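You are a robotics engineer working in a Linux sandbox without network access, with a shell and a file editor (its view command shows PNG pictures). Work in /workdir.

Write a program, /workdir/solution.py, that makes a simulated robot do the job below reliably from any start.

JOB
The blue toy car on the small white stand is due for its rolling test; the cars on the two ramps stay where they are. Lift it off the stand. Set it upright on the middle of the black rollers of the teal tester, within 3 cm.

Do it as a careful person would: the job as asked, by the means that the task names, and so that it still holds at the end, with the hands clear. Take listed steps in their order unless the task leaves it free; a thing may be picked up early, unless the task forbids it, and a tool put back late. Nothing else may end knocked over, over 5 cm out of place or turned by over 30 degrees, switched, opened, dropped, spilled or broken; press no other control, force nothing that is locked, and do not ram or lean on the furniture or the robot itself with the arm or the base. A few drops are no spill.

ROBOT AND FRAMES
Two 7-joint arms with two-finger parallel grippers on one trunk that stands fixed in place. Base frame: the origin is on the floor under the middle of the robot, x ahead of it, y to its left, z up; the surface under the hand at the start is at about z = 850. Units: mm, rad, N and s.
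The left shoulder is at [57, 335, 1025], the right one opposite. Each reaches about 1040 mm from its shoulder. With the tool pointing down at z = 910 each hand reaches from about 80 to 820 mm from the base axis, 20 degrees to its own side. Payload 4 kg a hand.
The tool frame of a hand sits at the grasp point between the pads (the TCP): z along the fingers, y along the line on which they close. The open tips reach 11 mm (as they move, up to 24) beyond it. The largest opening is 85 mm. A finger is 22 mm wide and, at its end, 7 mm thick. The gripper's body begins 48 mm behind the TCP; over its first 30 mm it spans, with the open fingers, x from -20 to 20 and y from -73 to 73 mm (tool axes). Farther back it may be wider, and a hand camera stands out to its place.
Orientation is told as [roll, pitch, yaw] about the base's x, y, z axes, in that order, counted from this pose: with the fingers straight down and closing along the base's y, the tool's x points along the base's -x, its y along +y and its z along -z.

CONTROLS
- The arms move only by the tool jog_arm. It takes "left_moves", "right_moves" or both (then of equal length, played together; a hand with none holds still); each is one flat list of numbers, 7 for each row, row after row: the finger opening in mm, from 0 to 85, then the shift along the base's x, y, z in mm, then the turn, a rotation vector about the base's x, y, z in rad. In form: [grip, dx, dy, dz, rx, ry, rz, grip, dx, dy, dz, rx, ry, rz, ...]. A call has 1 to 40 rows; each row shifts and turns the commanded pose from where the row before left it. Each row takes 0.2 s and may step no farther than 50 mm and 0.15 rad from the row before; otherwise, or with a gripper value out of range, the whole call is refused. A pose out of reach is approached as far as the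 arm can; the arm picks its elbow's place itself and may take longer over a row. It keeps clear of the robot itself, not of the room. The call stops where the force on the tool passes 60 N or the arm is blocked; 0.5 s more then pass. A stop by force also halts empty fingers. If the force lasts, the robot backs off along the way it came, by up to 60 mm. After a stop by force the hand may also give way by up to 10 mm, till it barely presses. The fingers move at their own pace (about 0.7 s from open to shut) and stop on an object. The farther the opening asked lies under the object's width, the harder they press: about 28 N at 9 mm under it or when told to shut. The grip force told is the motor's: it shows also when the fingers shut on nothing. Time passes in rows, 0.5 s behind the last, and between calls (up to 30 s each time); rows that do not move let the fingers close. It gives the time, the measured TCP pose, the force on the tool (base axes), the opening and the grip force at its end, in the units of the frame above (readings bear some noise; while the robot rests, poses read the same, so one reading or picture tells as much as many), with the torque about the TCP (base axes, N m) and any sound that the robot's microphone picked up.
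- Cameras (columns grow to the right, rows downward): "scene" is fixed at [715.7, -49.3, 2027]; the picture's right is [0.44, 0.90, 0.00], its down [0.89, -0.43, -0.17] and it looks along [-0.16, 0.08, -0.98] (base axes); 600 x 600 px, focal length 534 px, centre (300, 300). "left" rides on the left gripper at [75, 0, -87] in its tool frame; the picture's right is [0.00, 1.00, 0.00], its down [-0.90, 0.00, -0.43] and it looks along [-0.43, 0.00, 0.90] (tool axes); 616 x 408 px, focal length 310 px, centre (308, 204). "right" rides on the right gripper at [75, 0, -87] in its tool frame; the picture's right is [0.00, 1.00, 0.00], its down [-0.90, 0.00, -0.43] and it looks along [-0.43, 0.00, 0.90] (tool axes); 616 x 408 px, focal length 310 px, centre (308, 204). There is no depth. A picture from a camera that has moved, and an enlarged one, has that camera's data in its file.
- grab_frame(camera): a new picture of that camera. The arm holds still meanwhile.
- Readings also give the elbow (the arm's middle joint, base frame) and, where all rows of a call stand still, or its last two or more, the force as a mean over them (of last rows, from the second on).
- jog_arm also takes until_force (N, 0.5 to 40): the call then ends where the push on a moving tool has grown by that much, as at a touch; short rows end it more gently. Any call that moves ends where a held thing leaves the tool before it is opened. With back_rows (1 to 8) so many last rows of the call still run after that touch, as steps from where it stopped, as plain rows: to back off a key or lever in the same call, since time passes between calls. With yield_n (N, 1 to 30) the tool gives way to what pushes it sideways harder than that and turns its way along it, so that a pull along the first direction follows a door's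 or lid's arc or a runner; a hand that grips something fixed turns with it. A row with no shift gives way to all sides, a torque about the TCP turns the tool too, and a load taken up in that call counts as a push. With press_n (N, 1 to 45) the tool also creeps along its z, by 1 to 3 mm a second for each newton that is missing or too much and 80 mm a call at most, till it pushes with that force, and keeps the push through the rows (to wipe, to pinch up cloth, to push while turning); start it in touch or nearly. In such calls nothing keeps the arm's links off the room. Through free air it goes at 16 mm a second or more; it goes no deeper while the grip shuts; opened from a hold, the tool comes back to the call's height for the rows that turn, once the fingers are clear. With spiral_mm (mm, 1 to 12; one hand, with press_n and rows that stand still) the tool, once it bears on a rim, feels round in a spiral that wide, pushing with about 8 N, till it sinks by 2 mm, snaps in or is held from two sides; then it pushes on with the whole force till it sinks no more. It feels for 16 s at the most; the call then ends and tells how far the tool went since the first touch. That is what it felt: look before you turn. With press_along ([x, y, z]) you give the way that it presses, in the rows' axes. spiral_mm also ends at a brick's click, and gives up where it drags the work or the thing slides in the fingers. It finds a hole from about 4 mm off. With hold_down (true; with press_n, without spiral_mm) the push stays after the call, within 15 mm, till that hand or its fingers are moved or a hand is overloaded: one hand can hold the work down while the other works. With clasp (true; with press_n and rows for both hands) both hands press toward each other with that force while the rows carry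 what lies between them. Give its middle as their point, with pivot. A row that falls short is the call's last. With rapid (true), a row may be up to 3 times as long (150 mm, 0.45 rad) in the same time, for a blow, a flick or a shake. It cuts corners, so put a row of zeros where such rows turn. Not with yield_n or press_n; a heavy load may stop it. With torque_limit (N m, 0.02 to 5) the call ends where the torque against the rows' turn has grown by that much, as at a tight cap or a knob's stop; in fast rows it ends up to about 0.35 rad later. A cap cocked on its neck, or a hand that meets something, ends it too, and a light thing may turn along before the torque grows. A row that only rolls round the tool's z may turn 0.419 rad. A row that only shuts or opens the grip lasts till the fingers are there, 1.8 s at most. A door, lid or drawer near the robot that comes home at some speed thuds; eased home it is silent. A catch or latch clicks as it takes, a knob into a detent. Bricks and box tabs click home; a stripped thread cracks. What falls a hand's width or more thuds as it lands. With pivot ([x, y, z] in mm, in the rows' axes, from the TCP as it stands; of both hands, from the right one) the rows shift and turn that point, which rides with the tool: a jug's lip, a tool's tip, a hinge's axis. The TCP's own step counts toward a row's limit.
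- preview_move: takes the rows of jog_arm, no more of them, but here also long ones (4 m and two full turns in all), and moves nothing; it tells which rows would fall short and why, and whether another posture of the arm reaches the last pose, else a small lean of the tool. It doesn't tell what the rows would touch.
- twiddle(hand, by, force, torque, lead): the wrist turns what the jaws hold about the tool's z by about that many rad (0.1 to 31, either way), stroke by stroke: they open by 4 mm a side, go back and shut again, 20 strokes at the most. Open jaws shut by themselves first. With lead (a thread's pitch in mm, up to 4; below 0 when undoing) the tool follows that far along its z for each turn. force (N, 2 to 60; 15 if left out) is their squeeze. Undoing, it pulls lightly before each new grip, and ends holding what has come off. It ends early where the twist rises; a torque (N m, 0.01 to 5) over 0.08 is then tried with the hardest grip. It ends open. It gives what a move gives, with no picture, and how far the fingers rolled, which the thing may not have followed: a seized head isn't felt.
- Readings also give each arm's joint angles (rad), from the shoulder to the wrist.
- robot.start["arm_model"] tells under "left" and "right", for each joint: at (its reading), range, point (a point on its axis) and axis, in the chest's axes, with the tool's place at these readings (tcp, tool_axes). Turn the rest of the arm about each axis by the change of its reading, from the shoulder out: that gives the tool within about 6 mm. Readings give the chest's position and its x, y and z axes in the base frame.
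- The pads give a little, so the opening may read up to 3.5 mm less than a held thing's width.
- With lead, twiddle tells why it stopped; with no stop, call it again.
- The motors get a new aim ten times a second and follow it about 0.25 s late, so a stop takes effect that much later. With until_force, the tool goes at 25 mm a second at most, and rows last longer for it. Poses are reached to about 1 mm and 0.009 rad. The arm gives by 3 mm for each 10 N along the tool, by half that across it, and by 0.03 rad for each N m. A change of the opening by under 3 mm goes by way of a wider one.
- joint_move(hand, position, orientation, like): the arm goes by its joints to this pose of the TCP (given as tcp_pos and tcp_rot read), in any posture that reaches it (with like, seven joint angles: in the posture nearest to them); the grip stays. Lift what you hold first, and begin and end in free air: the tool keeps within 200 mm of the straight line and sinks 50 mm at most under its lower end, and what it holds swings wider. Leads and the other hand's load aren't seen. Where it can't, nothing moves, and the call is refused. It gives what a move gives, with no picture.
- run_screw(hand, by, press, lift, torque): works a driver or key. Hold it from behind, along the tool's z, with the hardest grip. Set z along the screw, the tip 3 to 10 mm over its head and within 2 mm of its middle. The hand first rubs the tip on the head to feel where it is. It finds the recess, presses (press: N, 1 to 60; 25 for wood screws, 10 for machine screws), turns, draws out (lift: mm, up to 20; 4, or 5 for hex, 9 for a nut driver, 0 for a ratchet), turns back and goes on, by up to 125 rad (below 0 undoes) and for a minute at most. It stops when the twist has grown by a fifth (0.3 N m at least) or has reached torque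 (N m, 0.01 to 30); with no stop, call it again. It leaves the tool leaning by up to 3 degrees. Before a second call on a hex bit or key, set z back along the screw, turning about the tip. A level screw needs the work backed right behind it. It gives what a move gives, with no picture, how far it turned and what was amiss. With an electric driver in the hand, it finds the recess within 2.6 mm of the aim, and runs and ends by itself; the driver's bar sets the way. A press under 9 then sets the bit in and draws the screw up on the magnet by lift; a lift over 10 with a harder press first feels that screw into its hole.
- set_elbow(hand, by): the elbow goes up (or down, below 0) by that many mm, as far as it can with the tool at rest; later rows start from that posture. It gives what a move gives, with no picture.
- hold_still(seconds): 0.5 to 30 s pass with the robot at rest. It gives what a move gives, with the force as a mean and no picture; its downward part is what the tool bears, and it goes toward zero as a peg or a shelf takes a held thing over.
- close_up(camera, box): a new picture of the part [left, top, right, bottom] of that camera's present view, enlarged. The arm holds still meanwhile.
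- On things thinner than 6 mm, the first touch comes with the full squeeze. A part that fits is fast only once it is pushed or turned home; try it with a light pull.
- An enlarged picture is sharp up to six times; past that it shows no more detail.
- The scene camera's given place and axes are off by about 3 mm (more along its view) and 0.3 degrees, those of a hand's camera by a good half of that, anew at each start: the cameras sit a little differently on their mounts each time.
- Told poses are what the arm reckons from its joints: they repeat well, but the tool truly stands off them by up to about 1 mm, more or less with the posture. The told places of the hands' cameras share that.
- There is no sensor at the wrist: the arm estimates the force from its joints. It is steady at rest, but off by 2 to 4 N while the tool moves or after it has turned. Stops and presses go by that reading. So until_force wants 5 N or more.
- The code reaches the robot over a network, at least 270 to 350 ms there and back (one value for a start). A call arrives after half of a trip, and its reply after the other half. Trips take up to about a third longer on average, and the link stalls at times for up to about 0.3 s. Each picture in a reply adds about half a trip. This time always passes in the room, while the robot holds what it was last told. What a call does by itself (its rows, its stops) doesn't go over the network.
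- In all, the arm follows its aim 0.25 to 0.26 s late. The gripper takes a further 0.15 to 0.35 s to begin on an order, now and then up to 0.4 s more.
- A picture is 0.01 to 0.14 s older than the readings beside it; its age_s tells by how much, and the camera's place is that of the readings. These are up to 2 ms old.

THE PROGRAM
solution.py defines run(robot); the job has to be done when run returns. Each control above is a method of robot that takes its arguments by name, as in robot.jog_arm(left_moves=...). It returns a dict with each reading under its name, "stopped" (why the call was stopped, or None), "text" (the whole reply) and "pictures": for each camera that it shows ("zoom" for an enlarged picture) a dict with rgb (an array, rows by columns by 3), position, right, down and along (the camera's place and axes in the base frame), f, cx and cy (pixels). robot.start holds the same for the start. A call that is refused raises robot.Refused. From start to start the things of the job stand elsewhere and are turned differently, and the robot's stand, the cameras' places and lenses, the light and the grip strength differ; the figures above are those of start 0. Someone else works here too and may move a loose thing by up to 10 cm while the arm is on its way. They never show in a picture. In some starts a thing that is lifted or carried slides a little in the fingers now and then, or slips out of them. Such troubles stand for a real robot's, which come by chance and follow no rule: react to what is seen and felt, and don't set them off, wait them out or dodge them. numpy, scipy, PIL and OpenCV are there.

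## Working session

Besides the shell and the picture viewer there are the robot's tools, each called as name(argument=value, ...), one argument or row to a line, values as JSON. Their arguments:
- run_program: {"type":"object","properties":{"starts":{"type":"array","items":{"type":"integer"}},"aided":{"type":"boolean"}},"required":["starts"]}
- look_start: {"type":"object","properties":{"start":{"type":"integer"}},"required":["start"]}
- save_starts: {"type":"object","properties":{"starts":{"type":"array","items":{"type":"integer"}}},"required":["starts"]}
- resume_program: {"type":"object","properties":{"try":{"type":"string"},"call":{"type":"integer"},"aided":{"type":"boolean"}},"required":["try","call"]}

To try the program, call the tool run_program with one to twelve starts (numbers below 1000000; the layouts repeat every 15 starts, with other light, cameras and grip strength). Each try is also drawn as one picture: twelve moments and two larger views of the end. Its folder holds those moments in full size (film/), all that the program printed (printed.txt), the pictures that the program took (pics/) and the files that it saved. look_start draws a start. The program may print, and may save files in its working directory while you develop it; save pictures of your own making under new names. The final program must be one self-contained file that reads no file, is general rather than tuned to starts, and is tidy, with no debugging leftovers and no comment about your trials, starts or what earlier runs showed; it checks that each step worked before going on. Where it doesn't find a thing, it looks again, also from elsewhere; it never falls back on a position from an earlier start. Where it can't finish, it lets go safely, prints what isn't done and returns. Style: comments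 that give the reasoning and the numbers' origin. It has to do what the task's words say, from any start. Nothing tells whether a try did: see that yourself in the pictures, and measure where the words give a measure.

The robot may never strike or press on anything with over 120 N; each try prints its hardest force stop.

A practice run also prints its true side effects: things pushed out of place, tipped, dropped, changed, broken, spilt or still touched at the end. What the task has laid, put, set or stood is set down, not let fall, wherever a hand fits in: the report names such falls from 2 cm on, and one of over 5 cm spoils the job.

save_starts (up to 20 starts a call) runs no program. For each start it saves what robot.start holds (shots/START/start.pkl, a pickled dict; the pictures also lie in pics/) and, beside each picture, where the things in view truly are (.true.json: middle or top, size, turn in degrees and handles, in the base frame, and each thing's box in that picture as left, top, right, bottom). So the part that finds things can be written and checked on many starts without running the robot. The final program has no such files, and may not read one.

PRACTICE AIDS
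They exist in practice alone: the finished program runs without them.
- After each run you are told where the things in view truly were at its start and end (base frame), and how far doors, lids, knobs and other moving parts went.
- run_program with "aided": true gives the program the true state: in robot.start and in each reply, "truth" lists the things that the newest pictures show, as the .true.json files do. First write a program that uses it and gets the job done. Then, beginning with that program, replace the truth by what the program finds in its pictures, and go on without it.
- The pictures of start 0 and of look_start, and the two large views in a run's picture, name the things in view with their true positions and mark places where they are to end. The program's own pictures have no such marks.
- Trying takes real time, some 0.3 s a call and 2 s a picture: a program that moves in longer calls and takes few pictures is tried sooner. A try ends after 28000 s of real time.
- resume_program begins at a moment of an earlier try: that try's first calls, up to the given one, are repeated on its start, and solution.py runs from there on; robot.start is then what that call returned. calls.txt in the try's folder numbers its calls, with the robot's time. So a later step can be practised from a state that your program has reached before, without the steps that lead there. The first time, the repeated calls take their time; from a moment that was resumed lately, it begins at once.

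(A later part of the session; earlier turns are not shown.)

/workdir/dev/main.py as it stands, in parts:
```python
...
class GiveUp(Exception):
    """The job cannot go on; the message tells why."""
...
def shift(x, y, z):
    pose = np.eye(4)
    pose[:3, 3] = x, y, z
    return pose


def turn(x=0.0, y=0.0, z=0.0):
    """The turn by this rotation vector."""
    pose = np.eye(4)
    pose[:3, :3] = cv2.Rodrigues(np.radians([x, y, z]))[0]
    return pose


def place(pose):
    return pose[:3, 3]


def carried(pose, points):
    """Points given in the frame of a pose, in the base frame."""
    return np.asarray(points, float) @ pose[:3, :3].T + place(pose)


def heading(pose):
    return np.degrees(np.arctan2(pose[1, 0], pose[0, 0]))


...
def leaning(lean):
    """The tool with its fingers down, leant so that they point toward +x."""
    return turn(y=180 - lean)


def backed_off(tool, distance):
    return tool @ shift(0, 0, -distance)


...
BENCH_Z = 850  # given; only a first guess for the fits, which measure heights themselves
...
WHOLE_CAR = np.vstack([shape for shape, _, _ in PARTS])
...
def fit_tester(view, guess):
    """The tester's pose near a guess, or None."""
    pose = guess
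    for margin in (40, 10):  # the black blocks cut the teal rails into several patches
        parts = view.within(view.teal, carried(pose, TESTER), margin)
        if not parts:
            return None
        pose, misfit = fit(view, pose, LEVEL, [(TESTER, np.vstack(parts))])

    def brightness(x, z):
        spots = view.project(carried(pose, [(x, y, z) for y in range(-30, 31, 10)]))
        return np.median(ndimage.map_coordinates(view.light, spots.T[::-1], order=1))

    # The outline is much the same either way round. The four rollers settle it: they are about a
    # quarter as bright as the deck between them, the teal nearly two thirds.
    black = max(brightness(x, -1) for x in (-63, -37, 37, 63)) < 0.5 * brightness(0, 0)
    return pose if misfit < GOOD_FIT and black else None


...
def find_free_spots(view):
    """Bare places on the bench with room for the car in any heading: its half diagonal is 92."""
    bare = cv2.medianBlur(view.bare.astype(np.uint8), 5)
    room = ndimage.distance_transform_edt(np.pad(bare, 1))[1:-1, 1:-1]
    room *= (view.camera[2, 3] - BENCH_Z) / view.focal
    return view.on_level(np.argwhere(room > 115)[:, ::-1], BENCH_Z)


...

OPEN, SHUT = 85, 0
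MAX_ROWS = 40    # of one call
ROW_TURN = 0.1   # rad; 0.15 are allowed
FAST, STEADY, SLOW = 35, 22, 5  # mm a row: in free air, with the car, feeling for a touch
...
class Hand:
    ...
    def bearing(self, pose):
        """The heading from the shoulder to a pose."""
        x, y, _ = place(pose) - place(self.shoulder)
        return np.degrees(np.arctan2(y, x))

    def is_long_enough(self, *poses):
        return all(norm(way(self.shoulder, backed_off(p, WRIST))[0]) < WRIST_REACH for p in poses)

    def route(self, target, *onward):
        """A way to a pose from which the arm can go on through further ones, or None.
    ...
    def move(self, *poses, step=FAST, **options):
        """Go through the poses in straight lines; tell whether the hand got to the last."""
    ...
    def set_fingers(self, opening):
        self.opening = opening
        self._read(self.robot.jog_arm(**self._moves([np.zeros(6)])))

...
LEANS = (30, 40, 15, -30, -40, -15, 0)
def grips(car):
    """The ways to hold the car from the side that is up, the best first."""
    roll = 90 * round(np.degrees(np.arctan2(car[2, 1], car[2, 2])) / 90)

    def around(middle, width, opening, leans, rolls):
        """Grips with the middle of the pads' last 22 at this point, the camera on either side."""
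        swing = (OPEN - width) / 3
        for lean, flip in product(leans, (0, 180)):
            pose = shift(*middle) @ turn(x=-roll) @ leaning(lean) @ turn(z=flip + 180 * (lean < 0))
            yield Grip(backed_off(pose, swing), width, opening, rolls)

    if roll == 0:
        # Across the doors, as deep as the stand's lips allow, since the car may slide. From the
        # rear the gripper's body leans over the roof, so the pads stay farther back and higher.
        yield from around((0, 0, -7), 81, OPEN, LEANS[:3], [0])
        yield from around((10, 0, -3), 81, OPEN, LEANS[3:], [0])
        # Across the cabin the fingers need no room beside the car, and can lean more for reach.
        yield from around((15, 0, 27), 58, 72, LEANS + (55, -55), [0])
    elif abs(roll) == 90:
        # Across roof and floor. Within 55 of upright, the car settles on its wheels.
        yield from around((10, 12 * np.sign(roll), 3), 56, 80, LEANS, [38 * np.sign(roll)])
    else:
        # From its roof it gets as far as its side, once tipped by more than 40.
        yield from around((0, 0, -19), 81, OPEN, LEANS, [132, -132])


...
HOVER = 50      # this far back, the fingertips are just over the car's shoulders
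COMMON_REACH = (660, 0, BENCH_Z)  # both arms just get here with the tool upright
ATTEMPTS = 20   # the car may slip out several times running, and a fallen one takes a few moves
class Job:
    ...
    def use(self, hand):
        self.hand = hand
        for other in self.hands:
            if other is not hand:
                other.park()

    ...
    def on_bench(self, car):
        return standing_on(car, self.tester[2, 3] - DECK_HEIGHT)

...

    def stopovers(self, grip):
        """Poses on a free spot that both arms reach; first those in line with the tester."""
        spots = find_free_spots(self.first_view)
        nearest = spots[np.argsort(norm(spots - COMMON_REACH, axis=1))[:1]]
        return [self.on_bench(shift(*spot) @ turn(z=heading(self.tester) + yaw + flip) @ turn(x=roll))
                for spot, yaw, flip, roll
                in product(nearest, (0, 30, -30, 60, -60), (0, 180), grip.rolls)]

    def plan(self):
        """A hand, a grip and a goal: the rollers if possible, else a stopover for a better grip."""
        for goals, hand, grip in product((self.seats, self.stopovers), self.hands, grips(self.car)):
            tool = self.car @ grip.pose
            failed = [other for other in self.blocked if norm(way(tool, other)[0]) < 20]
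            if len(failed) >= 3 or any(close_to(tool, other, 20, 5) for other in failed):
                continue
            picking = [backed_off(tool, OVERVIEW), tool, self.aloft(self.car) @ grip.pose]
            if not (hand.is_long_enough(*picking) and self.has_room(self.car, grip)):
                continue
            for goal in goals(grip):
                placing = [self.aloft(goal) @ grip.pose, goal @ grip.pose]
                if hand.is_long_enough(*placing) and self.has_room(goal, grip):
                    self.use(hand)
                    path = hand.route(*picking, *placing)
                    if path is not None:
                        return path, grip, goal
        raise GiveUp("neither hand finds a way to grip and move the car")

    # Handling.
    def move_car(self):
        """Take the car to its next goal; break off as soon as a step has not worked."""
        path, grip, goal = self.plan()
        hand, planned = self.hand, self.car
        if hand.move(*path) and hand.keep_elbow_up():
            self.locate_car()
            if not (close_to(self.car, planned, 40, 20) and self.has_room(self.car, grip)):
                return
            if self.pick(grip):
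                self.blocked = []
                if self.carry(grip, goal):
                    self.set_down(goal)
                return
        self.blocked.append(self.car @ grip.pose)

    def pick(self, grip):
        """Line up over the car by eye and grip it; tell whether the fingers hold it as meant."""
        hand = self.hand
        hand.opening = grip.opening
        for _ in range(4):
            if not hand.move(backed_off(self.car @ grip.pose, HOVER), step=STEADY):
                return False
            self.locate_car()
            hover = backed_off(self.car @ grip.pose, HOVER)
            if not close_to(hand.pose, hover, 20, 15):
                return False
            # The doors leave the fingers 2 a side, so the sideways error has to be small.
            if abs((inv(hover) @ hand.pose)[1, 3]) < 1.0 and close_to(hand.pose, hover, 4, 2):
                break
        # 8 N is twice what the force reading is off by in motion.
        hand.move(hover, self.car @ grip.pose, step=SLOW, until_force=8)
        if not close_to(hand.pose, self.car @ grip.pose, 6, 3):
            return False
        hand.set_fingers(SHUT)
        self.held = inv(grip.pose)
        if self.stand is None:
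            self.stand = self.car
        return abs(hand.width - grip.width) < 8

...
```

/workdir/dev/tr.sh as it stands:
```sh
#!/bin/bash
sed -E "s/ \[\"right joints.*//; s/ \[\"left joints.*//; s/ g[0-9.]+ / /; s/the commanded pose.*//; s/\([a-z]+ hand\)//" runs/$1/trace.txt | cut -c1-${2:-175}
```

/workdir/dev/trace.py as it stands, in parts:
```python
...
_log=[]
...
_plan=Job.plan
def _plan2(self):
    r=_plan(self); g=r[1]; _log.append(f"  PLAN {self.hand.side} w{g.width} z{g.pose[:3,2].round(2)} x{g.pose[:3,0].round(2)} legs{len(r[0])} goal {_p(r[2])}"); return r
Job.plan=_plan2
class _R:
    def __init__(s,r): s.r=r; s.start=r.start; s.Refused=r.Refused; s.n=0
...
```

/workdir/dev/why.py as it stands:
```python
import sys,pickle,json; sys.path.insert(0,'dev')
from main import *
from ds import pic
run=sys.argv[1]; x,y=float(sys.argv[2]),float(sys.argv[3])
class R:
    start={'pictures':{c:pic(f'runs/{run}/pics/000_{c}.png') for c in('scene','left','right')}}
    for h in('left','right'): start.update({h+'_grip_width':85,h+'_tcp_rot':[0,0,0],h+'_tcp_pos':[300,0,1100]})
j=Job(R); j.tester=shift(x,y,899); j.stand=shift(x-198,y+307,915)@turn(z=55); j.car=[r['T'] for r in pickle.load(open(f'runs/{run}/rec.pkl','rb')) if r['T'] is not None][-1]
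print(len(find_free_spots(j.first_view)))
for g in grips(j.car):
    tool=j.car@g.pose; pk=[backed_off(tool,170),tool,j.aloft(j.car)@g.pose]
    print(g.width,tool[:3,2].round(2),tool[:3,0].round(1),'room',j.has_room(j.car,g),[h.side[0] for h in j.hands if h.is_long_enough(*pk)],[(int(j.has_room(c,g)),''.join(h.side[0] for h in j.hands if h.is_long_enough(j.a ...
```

```bash
cd /workdir && export OMP_NUM_THREADS=1; sed -i "s/h+'_tcp_pos':\[300,0,1100\]/h+'_tcp_pos':[300,0,1100],h+'_elbow':[0,0,1400]/" dev/why.py; python dev/why.py 020_start45 835 -215 | cut -c1-260; python dev/why.py 020_start46 785 -115 | cut -c1-260;  python dev/why.py 020_start47 785 -165 | cut -c1-200; ls runs/020_start45 runs/020_start45/film
```

```text
22019
56 [ 0.46  0.42 -0.78] [ 0.1 -0.9 -0.4] room False ['r', 'l'] [(0, 'r'), (1, ''), (0, 'r'), (1, 'l'), (1, 'rl'), (1, ''), (1, ''), (1, 'l'), (1, 'rl'), (1, '')]
56 [ 0.46  0.42 -0.78] [-0.1  0.9  0.4] room False ['r', 'l'] [(0, 'r'), (1, ''), (0, 'r'), (1, 'l'), (1, 'rl'), (1, ''), (1, ''), (1, 'l'), (1, 'rl'), (1, '')]
56 [ 0.44  0.57 -0.69] [ 0.1 -0.8 -0.6] room False ['r'] [(1, 'r'), (1, ''), (0, 'r'), (1, ''), (1, 'rl'), (1, ''), (0, ''), (1, 'l'), (1, 'rl'), (1, '')]
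56 [ 0.44  0.57 -0.69] [-0.1  0.8  0.6] room False ['r'] [(1, 'r'), (1, ''), (0, 'r'), (1, ''), (1, 'rl'), (1, ''), (0, ''), (1, 'l'), (1, 'rl'), (1, '')]
56 [ 0.46  0.18 -0.87] [-0.1 -1.  -0.2] room False ['r', 'l'] [(1, 'r'), (1, ''), (1, ''), (1, 'l'), (1, 'r'), (1, ''), (1, ''), (1, 'rl'), (1, 'rl'), (1, '')]
56 [ 0.46  0.18 -0.87] [0.1 1.  0.2] room False ['r', 'l'] [(1, 'r'), (1, ''), (1, ''), (1, 'l'), (1, 'r'), (1, ''), (1, ''), (1, 'rl'), (1, 'rl'), (1, '')]
56 [ 0.29 -0.56 -0.78] [ 0.4  0.8 -0.5] room False ['l'] [(0, ''), (1, 'l'), (1, ''), (0, 'rl'), (0, ''), (1, 'l'), (1, ''), (1, 'rl'), (0, 'r'), (1, '')]
56 [ 0.29 -0.56 -0.78] [-0.4 -0.8  0.5] room False ['l'] [(0, ''), (1, 'l'), (1, ''), (0, 'rl'), (0, ''), (1, 'l'), (1, ''), (1, 'rl'), (0, 'r'), (1, '')]
56 [ 0.22 -0.69 -0.69] [ 0.4  0.7 -0.6] room False ['l'] [(1, ''), (0, 'rl'), (1, ''), (0, 'rl'), (0, ''), (1, 'l'), (1, ''), (0, 'rl'), (0, 'r'), (1, '')]
56 [ 0.22 -0.69 -0.69] [-0.4 -0.7  0.6] room False ['l'] [(1, ''), (0, 'rl'), (1, ''), (0, 'rl'), (0, ''), (1, 'l'), (1, ''), (1, 'rl'), (0, 'r'), (1, '')]
56 [ 0.37 -0.33 -0.87] [ 0.3  0.9 -0.2] room False ['l'] [(1, ''), (1, 'l'), (1, ''), (1, 'rl'), (0, 'r'), (1, ''), (1, ''), (1, 'rl'), (1, 'r'), (1, '')]
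56 [ 0.37 -0.33 -0.87] [-0.3 -0.9  0.2] room False ['l'] [(1, ''), (1, 'l'), (1, ''), (1, 'rl'), (0, 'r'), (1, ''), (1, ''), (1, 'rl'), (1, 'r'), (1, '')]
56 [ 0.43 -0.08 -0.9 ] [-0.2 -1.   0. ] room False ['r', 'l'] [(1, 'r'), (1, 'l'), (1, ''), (1, 'l'), (1, 'r'), (1, ''), (1, ''), (1, 'rl'), (1, 'rl'), (1, '')]
56 [ 0.43 -0.08 -0.9 ] [ 0.2  1.  -0. ] room False ['r', 'l'] [(1, 'r'), (1, 'l'), (1, ''), (1, 'l'), (1, 'r'), (1, ''), (1, ''), (1, 'rl'), (1, 'rl'), (1, '')]
13695
56 [ 0.42  0.32 -0.85] [-0.8 -0.2 -0.5] room False ['r'] [(1, 'l'), (0, ''), (1, 'rl'), (1, ''), (1, 'l'), (0, 'r'), (1, 'rl'), (1, ''), (1, ''), (0, 'r')]
56 [ 0.42  0.32 -0.85] [0.8 0.2 0.5] room False ['r'] [(1, 'l'), (0, ''), (1, 'rl'), (1, ''), (1, 'l'), (0, 'r'), (1, 'rl'), (1, ''), (1, ''), (0, 'r')]
56 [ 0.56  0.35 -0.75] [-0.8 -0.1 -0.6] room False ['r', 'l'] [(1, 'l'), (0, ''), (0, 'rl'), (1, ''), (1, 'l'), (0, 'r'), (1, 'rl'), (1, ''), (1, 'l'), (0, 'r')]
56 [ 0.56  0.35 -0.75] [0.8 0.1 0.6] room False ['r', 'l'] [(1, 'l'), (0, ''), (0, 'rl'), (1, ''), (1, 'l'), (0, 'r'), (1, 'rl'), (1, ''), (1, 'l'), (0, 'r')]
56 [ 0.19  0.25 -0.95] [-0.9 -0.3 -0.3] room False ['r'] [(1, 'l'), (0, ''), (1, 'l'), (1, ''), (1, 'l'), (0, 'r'), (1, 'rl'), (1, ''), (1, ''), (1, 'rl')]
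56 [ 0.19  0.25 -0.95] [0.9 0.3 0.3] room False ['r'] [(1, 'l'), (0, ''), (1, 'l'), (1, ''), (1, 'l'), (0, 'r'), (1, 'rl'), (1, ''), (1, ''), (1, 'rl')]
56 [-0.52 -0.01 -0.85] [ 0.8  0.4 -0.5] room False [] [(1, ''), (0, 'rl'), (1, 'l'), (0, 'r'), (1, ''), (1, 'rl'), (1, 'l'), (0, ''), (1, ''), (1, 'rl')]
56 [-0.52 -0.01 -0.85] [-0.8 -0.4  0.5] room False [] [(1, ''), (0, 'rl'), (1, 'l'), (0, 'r'), (1, ''), (1, 'rl'), (1, 'l'), (0, ''), (1, ''), (1, 'rl')]
56 [-0.65 -0.08 -0.75] [ 0.7  0.4 -0.6] room False [] [(1, ''), (0, 'rl'), (1, 'l'), (0, 'r'), (1, ''), (1, 'rl'), (1, 'l'), (0, 'r'), (0, ''), (1, 'rl')]
56 [-0.65 -0.08 -0.75] [-0.7 -0.4  0.6] room False [] [(1, ''), (0, 'rl'), (1, 'l'), (0, 'r'), (1, ''), (1, 'rl'), (1, 'l'), (0, 'r'), (1, ''), (1, 'rl')]
56 [-0.3   0.08 -0.95] [ 0.9  0.4 -0.3] room False [] [(1, ''), (0, 'r'), (1, 'l'), (0, 'r'), (1, ''), (1, 'rl'), (1, 'l'), (1, ''), (1, ''), (1, 'rl')]
56 [-0.3   0.08 -0.95] [-0.9 -0.4  0.3] room False [] [(1, ''), (0, 'r'), (1, 'l'), (0, 'r'), (1, ''), (1, 'rl'), (1, 'l'), (1, ''), (1, ''), (1, 'rl')]
56 [-0.06  0.17 -0.98] [-0.9 -0.3 -0. ] room False [] [(1, 'l'), (1, 'r'), (1, 'l'), (1, ''), (1, ''), (1, 'rl'), (1, 'rl'), (1, ''), (1, ''), (1, 'rl')]
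56 [-0.06  0.17 -0.98] [0.9 0.3 0. ] room False [] [(1, 'l'), (1, 'r'), (1, 'l'), (1, ''), (1, ''), (1, 'rl'), (1, 'rl'), (1, ''), (1, ''), (1, 'rl')]
21620
81 [ 0.58  0.54 -0.61] [-0.4 -0.4 -0.8] room False ['r', 'l'] [(1, 'l'), (0, 'r'), (0, ''), (1, ''), (0, 'rl'), (0, 'r'), (1, ''), (1, 'l'), (1, 'l'), (1, 'rl'), (0, 'r'), (1, ''), (1, 'rl'), (0, ''),
81 [ 0.58  0.54 -0.61] [0.4 0.4 0.8] room False ['r', 'l'] [(1, 'l'), (0, 'r'), (0, ''), (1, ''), (0, 'rl'), (0, 'r'), (1, ''), (1, 'l'), (1, 'l'), (1, 'rl'), (0, 'r'), (1, ''), (1, 'rl'), (0, ''), (1
81 [ 0.65  0.6  -0.47] [-0.3 -0.3 -0.9] room False ['r', 'l'] [(0, 'rl'), (0, 'rl'), (0, ''), (1, ''), (0, 'rl'), (0, 'r'), (1, ''), (1, ''), (0, 'l'), (0, 'rl'), (0, ''), (1, ''), (1, 'rl'), (0, 'r')
81 [ 0.65  0.6  -0.47] [0.3 0.3 0.9] room False ['r', 'l'] [(0, 'rl'), (0, 'rl'), (0, ''), (1, ''), (0, 'rl'), (0, 'r'), (1, ''), (1, ''), (1, 'l'), (1, 'rl'), (0, ''), (1, ''), (1, 'rl'), (0, 'r'), (
81 [ 0.44  0.41 -0.8 ] [-0.6 -0.5 -0.6] room False ['r', 'l'] [(1, 'l'), (0, 'r'), (0, ''), (1, ''), (1, 'rl'), (0, 'r'), (1, ''), (1, 'l'), (1, 'l'), (1, 'rl'), (0, 'r'), (1, ''), (1, 'rl'), (1, ''),
81 [ 0.44  0.41 -0.8 ] [0.6 0.5 0.6] room False ['r', 'l'] [(1, 'l'), (0, 'r'), (0, ''), (1, ''), (1, 'rl'), (0, 'r'), (1, ''), (1, 'l'), (1, 'l'), (1, 'rl'), (0, 'r'), (1, ''), (1, 'rl'), (1, ''), (1
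81 [-0.1  -0.09 -0.99] [ 0.7  0.7 -0.1] room False [] [(1, ''), (0, ''), (0, 'r'), (1, 'l'), (1, 'l'), (1, ''), (0, 'r'), (0, 'rl'), (1, ''), (0, 'r'), (1, 'rl'), (1, 'l'), (1, 'l'), (1, ''), (0, ''),
81 [-0.1  -0.09 -0.99] [-0.7 -0.7  0.1] room False [] [(1, ''), (0, ''), (0, 'r'), (1, 'l'), (1, 'l'), (1, ''), (0, 'r'), (0, 'rl'), (1, ''), (0, 'r'), (1, 'rl'), (1, 'l'), (1, 'l'), (1, ''), (0, ''),
81 [-0.22 -0.21 -0.95] [ 0.7  0.6 -0.3] room False [] [(1, ''), (0, ''), (0, 'rl'), (0, 'rl'), (1, ''), (1, ''), (0, 'r'), (0, 'rl'), (1, ''), (0, ''), (0, 'rl'), (0, 'l'), (1, 'l'), (1, ''), (0, 'r')
81 [-0.22 -0.21 -0.95] [-0.7 -0.6  0.3] room False [] [(1, ''), (0, ''), (0, 'rl'), (0, 'rl'), (1, ''), (1, ''), (0, 'r'), (0, 'rl'), (1, ''), (0, ''), (1, 'rl'), (1, 'l'), (1, 'l'), (1, ''), (0, 'r')
81 [ 0.09  0.09 -0.99] [0.7 0.7 0.1] room False ['r', 'l'] [(1, ''), (0, ''), (0, 'r'), (1, 'l'), (1, 'l'), (1, ''), (0, 'r'), (1, 'rl'), (1, ''), (0, 'r'), (1, 'rl'), (1, 'l'), (1, 'l'), (1, ''), (1,
81 [ 0.09  0.09 -0.99] [-0.7 -0.7 -0.1] room False ['r', 'l'] [(1, ''), (0, ''), (0, 'r'), (1, 'l'), (1, 'l'), (1, ''), (0, 'r'), (1, 'rl'), (1, ''), (0, 'r'), (1, 'rl'), (1, 'l'), (1, 'l'), (1, ''), 
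81 [ 0.28  0.26 -0.93] [-0.7 -0.6 -0.4] room False ['r', 'l'] [(1, 'l'), (0, 'r'), (0, 'r'), (1, 'l'), (1, 'l'), (0, ''), (0, ''), (1, 'l'), (1, ''), (0, 'r'), (0, 'r'), (1, ''), (1, 'rl'), (1, ''), (
81 [ 0.28  0.26 -0.93] [0.7 0.6 0.4] room False ['r', 'l'] [(1, 'l'), (0, 'r'), (0, 'r'), (1, 'l'), (1, 'l'), (0, ''), (0, ''), (1, 'l'), (1, ''), (0, 'r'), (0, 'r'), (1, ''), (1, 'rl'), (1, ''), (1, 
runs/020_start45:
calls.txt
film
film.png
pics
printed.txt
rec.pkl
solution.py
trace.txt

runs/020_start45/film:
00_0s.png
01_22s.png
02_36s.png
03_54s.png
04_80s.png
05_102s.png
06_117s.png
07_143s.png
08_174s.png
09_210s.png
10_250s.png
11_269s.png
```

```bash
cd /workdir && python - <<'E'
from PIL import Image
import glob
ims=[]
for r in ('020_start45','020_start46','020_start47'):
    f=sorted(glob.glob(f'runs/{r}/pics/*.png'))
    f=[x for x in f if 'scene' not in x][-1:]+[x for x in f if 'scene' in x][-1:]
    print(f)
    a=Image.open(f[0]).convert('RGB'); b=Image.open(f[1]).convert('RGB').crop((200,250,500,550)).resize((408,408))
    ims.append((a,b))
M=Image.new('RGB',(1024,408*3))
for i,(a,b) in enumerate(ims): M.paste(a,(0,408*i)); M.paste(b,(616,408*i))
M.save('/tmp/m.png')
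E
```

```text
['runs/020_start45/pics/169_right.png', 'runs/020_start45/pics/166_scene.png']
['runs/020_start46/pics/199_right.png', 'runs/020_start46/pics/196_scene.png']
['runs/020_start47/pics/072_right.png', 'runs/020_start47/pics/069_scene.png']
```

View /tmp/m.png

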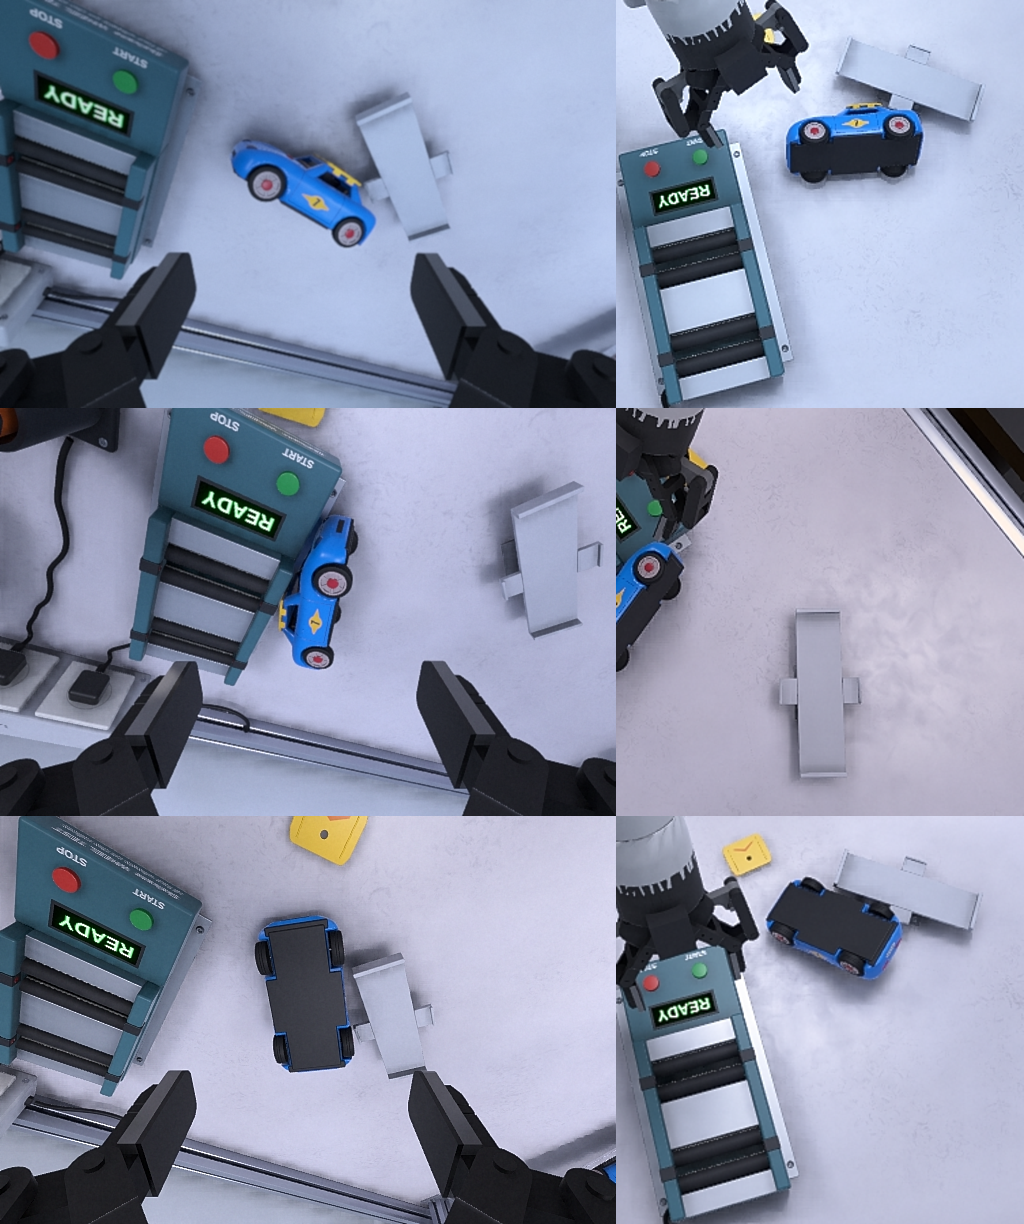

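```bash
cd /workdir && cat dev/resume.py; for r in 020_start44 020_start45 020_start46 020_start47 017_start40; do tail -2 runs/$r/calls.txt | cut -c1-150; done; dev/tr.sh 020_start44 | tail -75
```

```text
# ---- development: go on from a moment of an earlier try
def _do(self):
    self.tester=find_tester(self.first_view); x,y=50*np.round((place(self.tester)[:2]-[785,-165])/50)+[785,-165]
    self.tester=shift(x,y,899); self.stand=shift(x-198,y+307,915)@turn(z=55); self.car=shift(x-80,y+130,900)
    self.locate_car(); line=[_p(inv(self.tester)@self.car)]
    try:
        for n in range(8):
            if self.car_is_seated(): break
            self.move_car(); self.let_go(); self.locate_car(); line.append('seated' if self.car_is_seated() else _p(inv(self.tester)@self.car))
    finally: print(' -> '.join(line))
Job.do=_do
_run1=run
def run(robot):
    import json; from PIL import Image
    st=dict(robot.start); st['pictures']={}
    for c in('scene','left','right'):
        j=json.load(open(f'/workdir/runs/{RUN}/pics/000_{c}.json')); j['rgb']=np.array(Image.open(f'/workdir/runs/{RUN}/pics/000_{c}.png').convert('RGB')); st['pictures'][c]=j
    robot.start=st; _run1(robot)
163 298.1 s jog_arm
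164 298.5 s grab_frame
141 268.6 s jog_arm
142 268.9 s grab_frame
165 292.2 s jog_arm
166 292.6 s grab_frame
56 99.7 s jog_arm
57 100.1 s grab_frame
25 47.6 s jog_arm
26 48.0 s grab_frame
  locate_car:  [832.7, -163.5, 935.3] h-0.2 t0.0
96 166.3 r [807.6, -163.3, 972.5] [0.005, -0.524, -0.011] F[1.2, -0.5, -0.6] w85.2 e1279 q[-0.0, 0.9, -0.7, 0.9, 0.9, 1.0, 2.4] 
97 truth [([835.0, -163.0, 934.0], 0.0, 0)]
  locate_car:  [833.5, -163.6, 934.9] h-0.3 t0.0
98 170.3 r [833.7, -163.3, 929.6] [-0.003, -0.527, 0.003] F[-2.4, -1.1, -0.1] w85.2 e1247 q[0.0, 1.0, -0.7, 0.9, 0.9, 1.0, 2.5] 
99 172.3 r [833.4, -163.2, 929.4] [-0.007, -0.52, 0.003] F[-2.5, -0.7, 0.6] w81.1 e1246 q[0.0, 1.0, -0.7, 0.9, 0.9, 1.0, 2.5] 
100 175.6 r [636.6, 141.7, 964.9] [-0.007, -0.52, 0.97] F[-2.9, 1.6, -1.3] w80.4 e1260 q[0.2, 1.0, -1.0, 1.1, 0.9, 1.0, 3.0] 
101 179.8 r [823.9, -146.8, 964.7] [-0.007, -0.52, 0.063] F[-1.6, 0.0, 1.2] w0.0 e1261 q[0.0, 1.0, -0.7, 0.8, 0.9, 1.0, 2.5] 
102 180.8 r [823.8, -146.6, 964.3] [-0.009, -0.52, 0.065] F[-1.4, 0.0, 0.9] w0.0 e1260 q[0.0, 1.0, -0.7, 0.8, 0.9, 1.0, 2.5] 
103 183.4 r [739.6, -150.5, 1111.9] [-0.007, -0.52, 0.065] F[-3.1, -0.9, 0.3] w0.0 e1343 q[-0.0, 0.7, -0.8, 0.9, 0.8, 1.2, 2.6] 
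104 185.3 r [739.7, -150.6, 1111.5] [-0.009, -0.52, 0.065] F[-2.7, -1.6, 0.8] w85.2 e1343 q[-0.0, 0.7, -0.8, 0.9, 0.8, 1.2, 2.6] 
105 truth [([751.0, 53.0, 880.0], 192.0, 158)]
106 truth [([751.0, 53.0, 880.0], 192.0, 158)]
108 190.9 r [661.5, -0.5, 1090.6] [0.006, -0.264, 0.504] F[-1.6, 0.2, -0.9] w85.2 e1295 q[0.3, 0.9, -0.9, 0.5, 0.7, 1.6, 2.9] 
109 truth [([751.0, 53.0, 880.0], 192.0, 158)]
  locate_car:  [748.2, 53.0, 881.7] h12.2 t158.0
110 right hand would fall short: row 3, 4, 5, 6, 7, 8 (row 3: joint 7 at its end (1 is at the shoulder); short by 51.0 mm and 2.601 rad; another posture o
  PLAN right w81 z[ 0.5  -0.    0.87] x[ 0.87 -0.   -0.5 ] legs4 goal [751.8, 17.5, 890.1] h-30.1 t132.0
112 202.3 r [609.5, 22.9, 1005.6] [-0.002, 0.911, -2.929] F[-0.9, 2.7, 2.2] w85.2 e1389 q[1.2, 0.5, 0.6, 1.8, 1.1, 0.2, -1.6] 
113 truth [([751.0, 53.0, 880.0], 192.0, 158)]
  locate_car:  [749.1, 52.7, 881.7] h11.7 t158.0
114 205.7 r [703.9, 43.9, 931.7] [0.0, 0.909, -2.931] F[-1.6, 2.5, 1.8] w85.2 e1318 q[1.0, 0.8, 0.5, 1.6, 1.1, 0.1, -1.6] 
115 truth [([751.0, 53.0, 880.0], 192.0, 158)]
116 truth [([751.0, 53.0, 880.0], 192.0, 158)]
118 217.2 r [660.3, -0.4, 1090.7] [0.003, -0.265, 0.503] F[-0.6, 0.7, 1.2] w85.2 e1322 q[0.6, 0.8, 0.3, 0.6, -0.2, 1.5, -3.1] 
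119 truth [([751.0, 53.0, 880.0], 192.0, 158)]
  locate_car:  [748.4, 53.4, 881.7] h11.6 t158.0
120 truth [([751.0, 53.0, 880.0], 192.0, 158)]
  locate_car:  [748.2, 53.6, 881.7] h12.0 t158.0
  PLAN right w81 z[ 0.64 -0.    0.77] x[ 0.77 -0.   -0.64] legs4 goal [751.8, 17.5, 890.1] h-30.1 t132.0
122 228.8 r [594.3, 21.5, 979.6] [-0.002, 1.082, -2.935] F[-2.1, 3.8, 1.9] w85.2 e1382 q[1.0, 0.6, 0.2, 2.0, 2.2, 0.6, -2.7] 
123 truth [([751.0, 53.0, 880.0], 192.0, 158)]
  locate_car:  [748.4, 52.3, 881.7] h11.9 t158.0
124 232.2 r [698.2, 42.3, 924.2] [0.0, 1.08, -2.934] F[-2.6, 2.6, 1.9] w85.2 e1320 q[0.8, 0.8, 0.2, 1.7, 2.3, 0.5, -2.7] 
125 truth [([751.0, 53.0, 880.0], 192.0, 158)]
  locate_car:  [749.5, 52.5, 881.7] h11.9 t158.0
126 236.5 r [741.4, 51.3, 900.8] [-0.001, 1.08, -2.936] F[1.7, -0.1, -0.1] w85.2 e1288 q[0.8, 0.9, 0.2, 1.6, 2.3, 0.4, -2.7] 
127 238.4 r [741.6, 50.8, 900.7] [0.002, 1.085, -2.932] F[1.6, 1.9, 0.2] w80.8 e1288 q[0.8, 0.9, 0.2, 1.6, 2.3, 0.5, -2.7] 
128 240.2 r [741.8, 50.4, 986.8] [0.0, 1.087, -2.932] F[0.4, -0.1, -0.7] w70.0 e1329 q[0.9, 0.8, 0.3, 1.5, 2.0, 0.3, -2.4] 
129 241.2 r [741.2, 51.6, 986.8] [-0.004, 1.088, -2.934] F[0.8, 0.2, 0.8] w0.0 e1328 q[0.9, 0.8, 0.4, 1.5, 2.0, 0.2, -2.5] ['stopped in row 1 : the held thing left the tool; 
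130 243.6 r [607.6, 21.4, 1058.4] [-0.005, 1.088, -2.934] F[1.7, 0.5, 1.6] w0.0 e1406 q[1.1, 0.4, 0.4, 1.9, 1.9, 0.4, -2.3] 
131 245.5 r [608.0, 21.8, 1057.7] [-0.004, 1.088, -2.934] F[0.9, 0.5, 2.1] w85.2 e1406 q[1.1, 0.4, 0.4, 1.9, 1.8, 0.4, -2.3] 
132 truth [([730.0, 57.0, 880.0], 183.0, 158)]
  locate_car:  [728.2, 57.1, 881.7] h3.5 t158.0
  PLAN right w81 z[ 0.5  -0.    0.87] x[ 0.87 -0.   -0.5 ] legs1 goal [751.8, 17.5, 890.1] h-30.1 t132.0
134 248.8 r [587.6, 48.8, 1005.4] [-0.004, 0.906, -3.084] F[1.1, -0.6, 3.2] w85.2 e1387 q[1.0, 0.5, 0.2, 1.7, 1.2, 0.6, -1.8] 
135 truth [([730.0, 57.0, 880.0], 183.0, 158)]
  locate_car:  [728.0, 56.9, 881.7] h3.3 t158.0
136 252.1 r [680.9, 55.1, 931.9] [0.014, 0.906, -3.073] F[0.3, 0.0, 1.2] w85.2 e1325 q[0.9, 0.8, 0.3, 1.5, 1.2, 0.4, -1.8] 
137 truth [([730.0, 57.0, 880.0], 183.0, 158)]
  locate_car:  [729.1, 56.4, 881.7] h3.1 t158.0
138 256.4 r [721.6, 55.4, 900.8] [-0.003, 0.913, -3.085] F[-0.5, -0.9, 1.3] w85.2 e1293 q[0.9, 0.9, 0.3, 1.4, 1.2, 0.4, -1.8] 
139 258.6 r [721.3, 55.3, 900.8] [-0.003, 0.913, -3.085] F[-0.6, -0.9, 1.0] w80.8 e1293 q[0.9, 0.9, 0.3, 1.4, 1.2, 0.4, -1.8] 
140 261.1 r [721.9, 56.4, 986.0] [-0.002, 0.911, -3.085] F[-0.1, 0.2, -0.8] w80.8 e1332 q[0.8, 0.7, 0.1, 1.3, 1.1, 0.5, -1.5] 
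141 263.9 r [744.8, 6.3, 991.5] [-0.916, 0.342, 2.206] F[1.4, 1.6, 0.6] w74.4 e1356 q[0.6, 0.7, 0.2, 1.6, 0.7, -0.0, -2.0] 
142 265.0 r [745.1, 4.6, 990.8] [-0.916, 0.34, 2.204] F[-0.7, 0.4, 0.0] w0.0 e1355 q[0.6, 0.7, 0.2, 1.6, 0.7, -0.0, -2.0] ['stopped in row 2 : the held thing left the tool; 
143 267.4 r [629.0, -41.5, 1078.1] [-0.918, 0.34, 2.204] F[-1.6, 1.5, -1.2] w0.0 e1427 q[0.7, 0.3, 0.3, 1.9, 0.7, 0.1, -2.0] 
144 270.3 r [629.2, -41.5, 1077.2] [-0.918, 0.34, 2.204] F[-1.9, -0.5, -0.5] w85.2 e1427 q[0.7, 0.3, 0.3, 1.9, 0.7, 0.0, -2.0] 
145 truth [([883.0, 156.0, 880.0], 244.0, 158)]
146 truth [([883.0, 156.0, 880.0], 244.0, 158)]
148 280.5 r [340.6, -436.5, 1129.7] [0.0, -0.001, -0.347] F[-0.9, -2.3, -3.9] w85.2 e1445 q[-1.6, -0.0, -1.2, 1.6, -0.0, 1.6, -3.1] 
149 truth [([883.0, 156.0, 880.0], 244.0, 158)]
151 285.7 r [619.4, -334.1, 1090.1] [0.0, -0.258, 0.005] F[-3.1, -2.7, -1.5] w85.2 e1369 q[-2.6, -0.6, -2.0, 1.2, -0.7, 1.4, -2.6] 
152 truth [([883.0, 156.0, 880.0], 244.0, 158)]
154 290.9 r [564.9, -98.0, 1089.6] [-0.004, -0.267, 0.431] F[-1.3, -2.0, -3.4] w85.2 e1378 q[-2.2, -0.6, -2.1, 1.2, -0.6, 1.4, -2.7] 
155 truth [([883.0, 156.0, 880.0], 244.0, 158)]
156 right hand would fall short: row 3, 4 (row 3: joint 7 at its end (1 is at the shoulder); short by 133.0 mm and 0.052 rad; no clear posture reaches the
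157 right hand would fall short: row 2, 3, 4 (row 2: joint 6, 7 at its end (1 is at the shoulder); short by 2.0 mm and 1.361 rad; no clear posture reaches
158 right hand would fall short: row 3, 4 (row 3: joint 4 at its end (1 is at the shoulder); short by 133.0 mm and 0.873 rad; no clear posture reaches the
159 right hand would fall short: row 3, 4 (row 3: joint 7 at its end (1 is at the shoulder); short by 77.0 mm and 0.035 rad; no clear posture reaches the 
160 right hand would fall short: row 2, 3, 4 (row 2: joint 6, 7 at its end (1 is at the shoulder); short by 2.0 mm and 1.361 rad; no clear posture reaches
161 right hand would fall short: row 3, 4 (row 3: joint 4 at its end (1 is at the shoulder); short by 74.0 mm and 0.524 rad; no clear posture reaches the 
163 298.1 r [745.0, 70.5, 1090.9] [-0.001, -0.52, 0.538] F[-1.1, -2.8, -2.3] w85.2 e1255 q[-2.5, -1.0, -2.2, 0.4, -0.9, 1.4, -2.9] 
164 truth [([883.0, 156.0, 880.0], 244.0, 158)]
  locate_car:  [881.9, 153.9, 881.7] h63.8 t158.0
```

```bash
cd /workdir && cp dev/main.py dev/main_v5.py && python - <<'E'
s=open('dev/main.py').read()
def rep(a,b):
    global s
    assert s.count(a)==1,(s.count(a),a)
    s=s.replace(a,b)
rep('''        yield from around((0, 0, -19), 81, OPEN, LEANS, [132, -132])''','''        yield from around((0, 0, -7), 81, OPEN, LEANS, [132, -132])''')
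rep('''COMMON_REACH = (660, 0, BENCH_Z)  # both''','''COMMON_REACH = np.array([660, 0, BENCH_Z])  # both''')
rep('''    def stopovers(self, grip):
        """Poses on a free spot that both arms reach; first those in line with the tester."""
        spots = find_free_spots(self.first_view)
        nearest = spots[np.argsort(norm(spots - COMMON_REACH, axis=1))[:1]]
        return [self.on_bench(shift(*spot) @ turn(z=heading(self.tester) + yaw + flip) @ turn(x=roll))
                for spot, yaw, flip, roll
                in product(nearest, (0, 30, -30, 60, -60), (0, 180), grip.rolls)]
''','''    def free_spot(self, near):
        spots = find_free_spots(self.first_view)
        if not len(spots):
            raise GiveUp("the bench has no room to grip the car anew")
        return spots[norm(spots - near, axis=1).argmin()]

    def stopovers(self, grip):
        """Poses on a free spot that both arms reach; first those in line with the tester.

        They are 8 too high, since a fingertip under the tipped car may touch down first.
        """
        spot = shift(*self.free_spot(COMMON_REACH)) @ turn(z=heading(self.tester))
        return [shift(0, 0, 8) @ self.on_bench(spot @ turn(z=yaw + flip) @ turn(x=roll))
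                for yaw, flip, roll in product((0, 30, -30, 60, -60), (0, 180), grip.rolls)]
''')
rep('''        raise GiveUp("neither hand finds a way to grip and move the car")
''','''        return None
''')
rep('''        path, grip, goal = self.plan()
        hand, planned''','''        plan = self.plan()
        if plan is None:
            self.drag_car()
            return
        path, grip, goal = plan
        hand, planned''')
rep('''    def pick(self, grip):''','''    def drag_car(self):
        """Draw a car that is hemmed in or far away into the open, under the shut fingertips."""
        x, y, _ = place(self.car)
        top = shift(x, y, carried(self.car, WHOLE_CAR)[:, 2].max())
        pull = self.free_spot(0.75 * place(self.car) + 0.25 * COMMON_REACH)[:2] - (x, y)
        for lean, hand in product((15, 30, 45, 60), self.hands):
            tool = backed_off(top @ turn(z=hand.bearing(top)) @ leaning(lean), SHUT_TIP)
            poses = [shift(0, 0, 30) @ tool, shift(0, 0, -30) @ tool, shift(*pull, 0) @ tool]
            if hand.is_long_enough(*poses):
                self.use(hand)
                path = hand.route(*poses)
                if path is not None:
                    break
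        else:
            raise GiveUp("neither hand finds a way to move the car")
        hand.set_fingers(SHUT)
        if hand.move(*path) and not hand.move(poses[1], step=SLOW, until_force=6):
            hand.move(shift(*pull, 0) @ hand.pose, step=SLOW, press_n=8, press_along=[0, 0, -1])
        hand.move(shift(0, 0, 60) @ hand.pose, step=STEADY)
        self.car, self.blocked = shift(*pull, 0) @ self.car, []

    def pick(self, grip):''')
rep('''OPEN, SHUT = 85, 0
''','''OPEN, SHUT = 85, 0
SHUT_TIP = 24    # beyond the TCP; given
''')
open('dev/main.py','w').write(s)
t=open('dev/trace.py').read()
t=t.replace("r=_plan(self); g=r[1];","r=_plan(self)\n    if r is None: _log.append('  PLAN none'); return r\n    g=r[1];")
open('dev/trace.py','w').write(t)
E
cat > dev/b.sh <<'E'
#!/bin/bash
cd /workdir
case $1 in
 resume) (cat dev/main.py; echo "RUN='$2'"; cat dev/resume.py dev/trace.py) > solution.py;;
 stage) cat dev/main.py dev/aid.py dev/stage3.py dev/trace.py > solution.py;;
 trace) cat dev/main.py dev/trace.py > solution.py;;
 final) cp dev/main.py solution.py;;
esac
python -c "import solution"
E
chmod +x dev/b.sh; dev/b.sh resume 020_start45
```

```text
(no output)
```

resume_program(
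  try="020_start45",
  call=142,
)

```text
start 45: the program ran to its end; ended at 510 s after 351 calls; force stops 0; side effects: none; picture: runs/021_start45/film.png
truly, at the start (base frame, mm): toy car middle [637.0, 92.0, 915.0], turned -35.0 degrees; tester rollers top [835.0, -215.0, 899.0], turned -90.0 degrees; front right wheel middle [579.0, 73.0, 897.0], turned to 0.0 degrees (shut 0.0, open 360.0); car roof middle [647.0, 106.0, 941.0], turned -35.0 degrees; bonnet screw middle [618.0, 65.0, 923.0], turned -35.0 degrees; roof screw middle [651.0, 112.0, 942.0], turned -35.0 degrees; rear right wheel middle [636.0, 155.0, 897.0], turned to 0.0 degrees (shut 0.0, open 360.0); front left wheel middle [639.0, 31.0, 897.0], turned to 0.0 degrees (shut 0.0, open 360.0); rear left wheel middle [696.0, 113.0, 897.0], turned to 0.0 degrees (shut 0.0, open 360.0); car roof middle [521.0, -85.0, 853.0], turned -80.0 degrees; direction switch middle [666.0, -365.0, 1039.0], slid to -5.0 (shut -5.0, open 5.0)
truly, at the end (base frame, mm): toy car middle [835.0, -216.0, 934.0], turned -90.0 degrees; bonnet screw middle [802.0, -216.0, 942.0], turned -90.0 degrees; car roof middle [853.0, -216.0, 961.0], turned -90.0 degrees; roof screw middle [859.0, -216.0, 961.0], turned -90.0 degrees; front right wheel middle [786.0, -179.0, 916.0], turned to -159.7 degrees (shut 0.0, open 360.0); front left wheel middle [786.0, -253.0, 916.0], turned to 157.8 degrees (shut 0.0, open 360.0); first test roller middle [772.0, -215.0, 894.0], turned to -0.0 degrees (shut 0.0, open 360.0); cordless screwdriver middle [685.0, -365.0, 975.0], turned -90.0 degrees; second test roller middle [799.0, -215.0, 894.0], turned to -0.0 degrees (shut 0.0, open 360.0); stop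 button middle [669.0, -245.0, 887.0], slid to -0.0 (shut 0.0, open 3.0); start button middle [669.0, -185.0, 887.0], slid to -0.0 (shut 0.0, open 3.0); rear right wheel middle [886.0, -179.0, 916.0], turned to -1029.0 degrees (shut 0.0, open 360.0); third test roller middle [872.0, -215.0, 894.0], turned to -0.0 degrees (shut 0.0, open 360.0); fourth test roller middle [899.0, -215.0, 894.0], turned to -0.0 degrees (shut 0.0, open 360.0); spare screw middle [589.0, -325.0, 858.0], turned -70.0 degrees; spare screw middle [594.0, -338.0, 858.0], turned 15.0 degrees
truly, parts that move: front right wheel turns from 0 (shut) to 360 (open) degrees: 0 at the start, -302.2 to 104.2 on the way, -159.7 at the end; rear right wheel turns from 0 (shut) to 360 (open) degrees: 0 at the start, -1053 to 0 on the way, -1029 at the end; front left wheel turns from 0 (shut) to 360 (open) degrees: 0 at the start, -125.8 to 307.4 on the way, 157.8 at the end; rear left wheel turns from 0 (shut) to 360 (open) degrees: 0 at the start, -743.8 to 19.4 on the way, -742.2 at the end; direction switch slides from -5 (shut) to 5 (open) mm: -5 at the start, -5 to -5 on the way, -5 at the end; start button slides from 0 (shut) to 3 (open) mm: -0 at the start, -0 to -0 on the way, -0 at the end; stop button slides from 0 (shut) to 3 (open) mm: -0 at the start, -0 to -0 on the way, -0 at the end; first test roller turns from 0 (shut) to 360 (open) degrees: 0 at the start, -0.1 to 0 on the way, -0 at the end
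[-141.3, 219.0, -10.9] h79.3 t116.0 -> [-132.2, 198.2, -17.3] h80.5 t158.0 -> [-129.6, 192.0, -7.5] h80.3 t90.0 -> [-134.4, 196.2, -17.3] h78.9 t158.0 -> [-148.9, 195.5, -10.9] h79.6 t116.0 -> [-106.5, 144.9, -14.9] h-8.7 t2.6 -> [-105.6, 141.6, -14.2] h-10.2 t0.1 -> [-107.5, 141.9, -12.2] h-10.3 t0.1 -> seated
```

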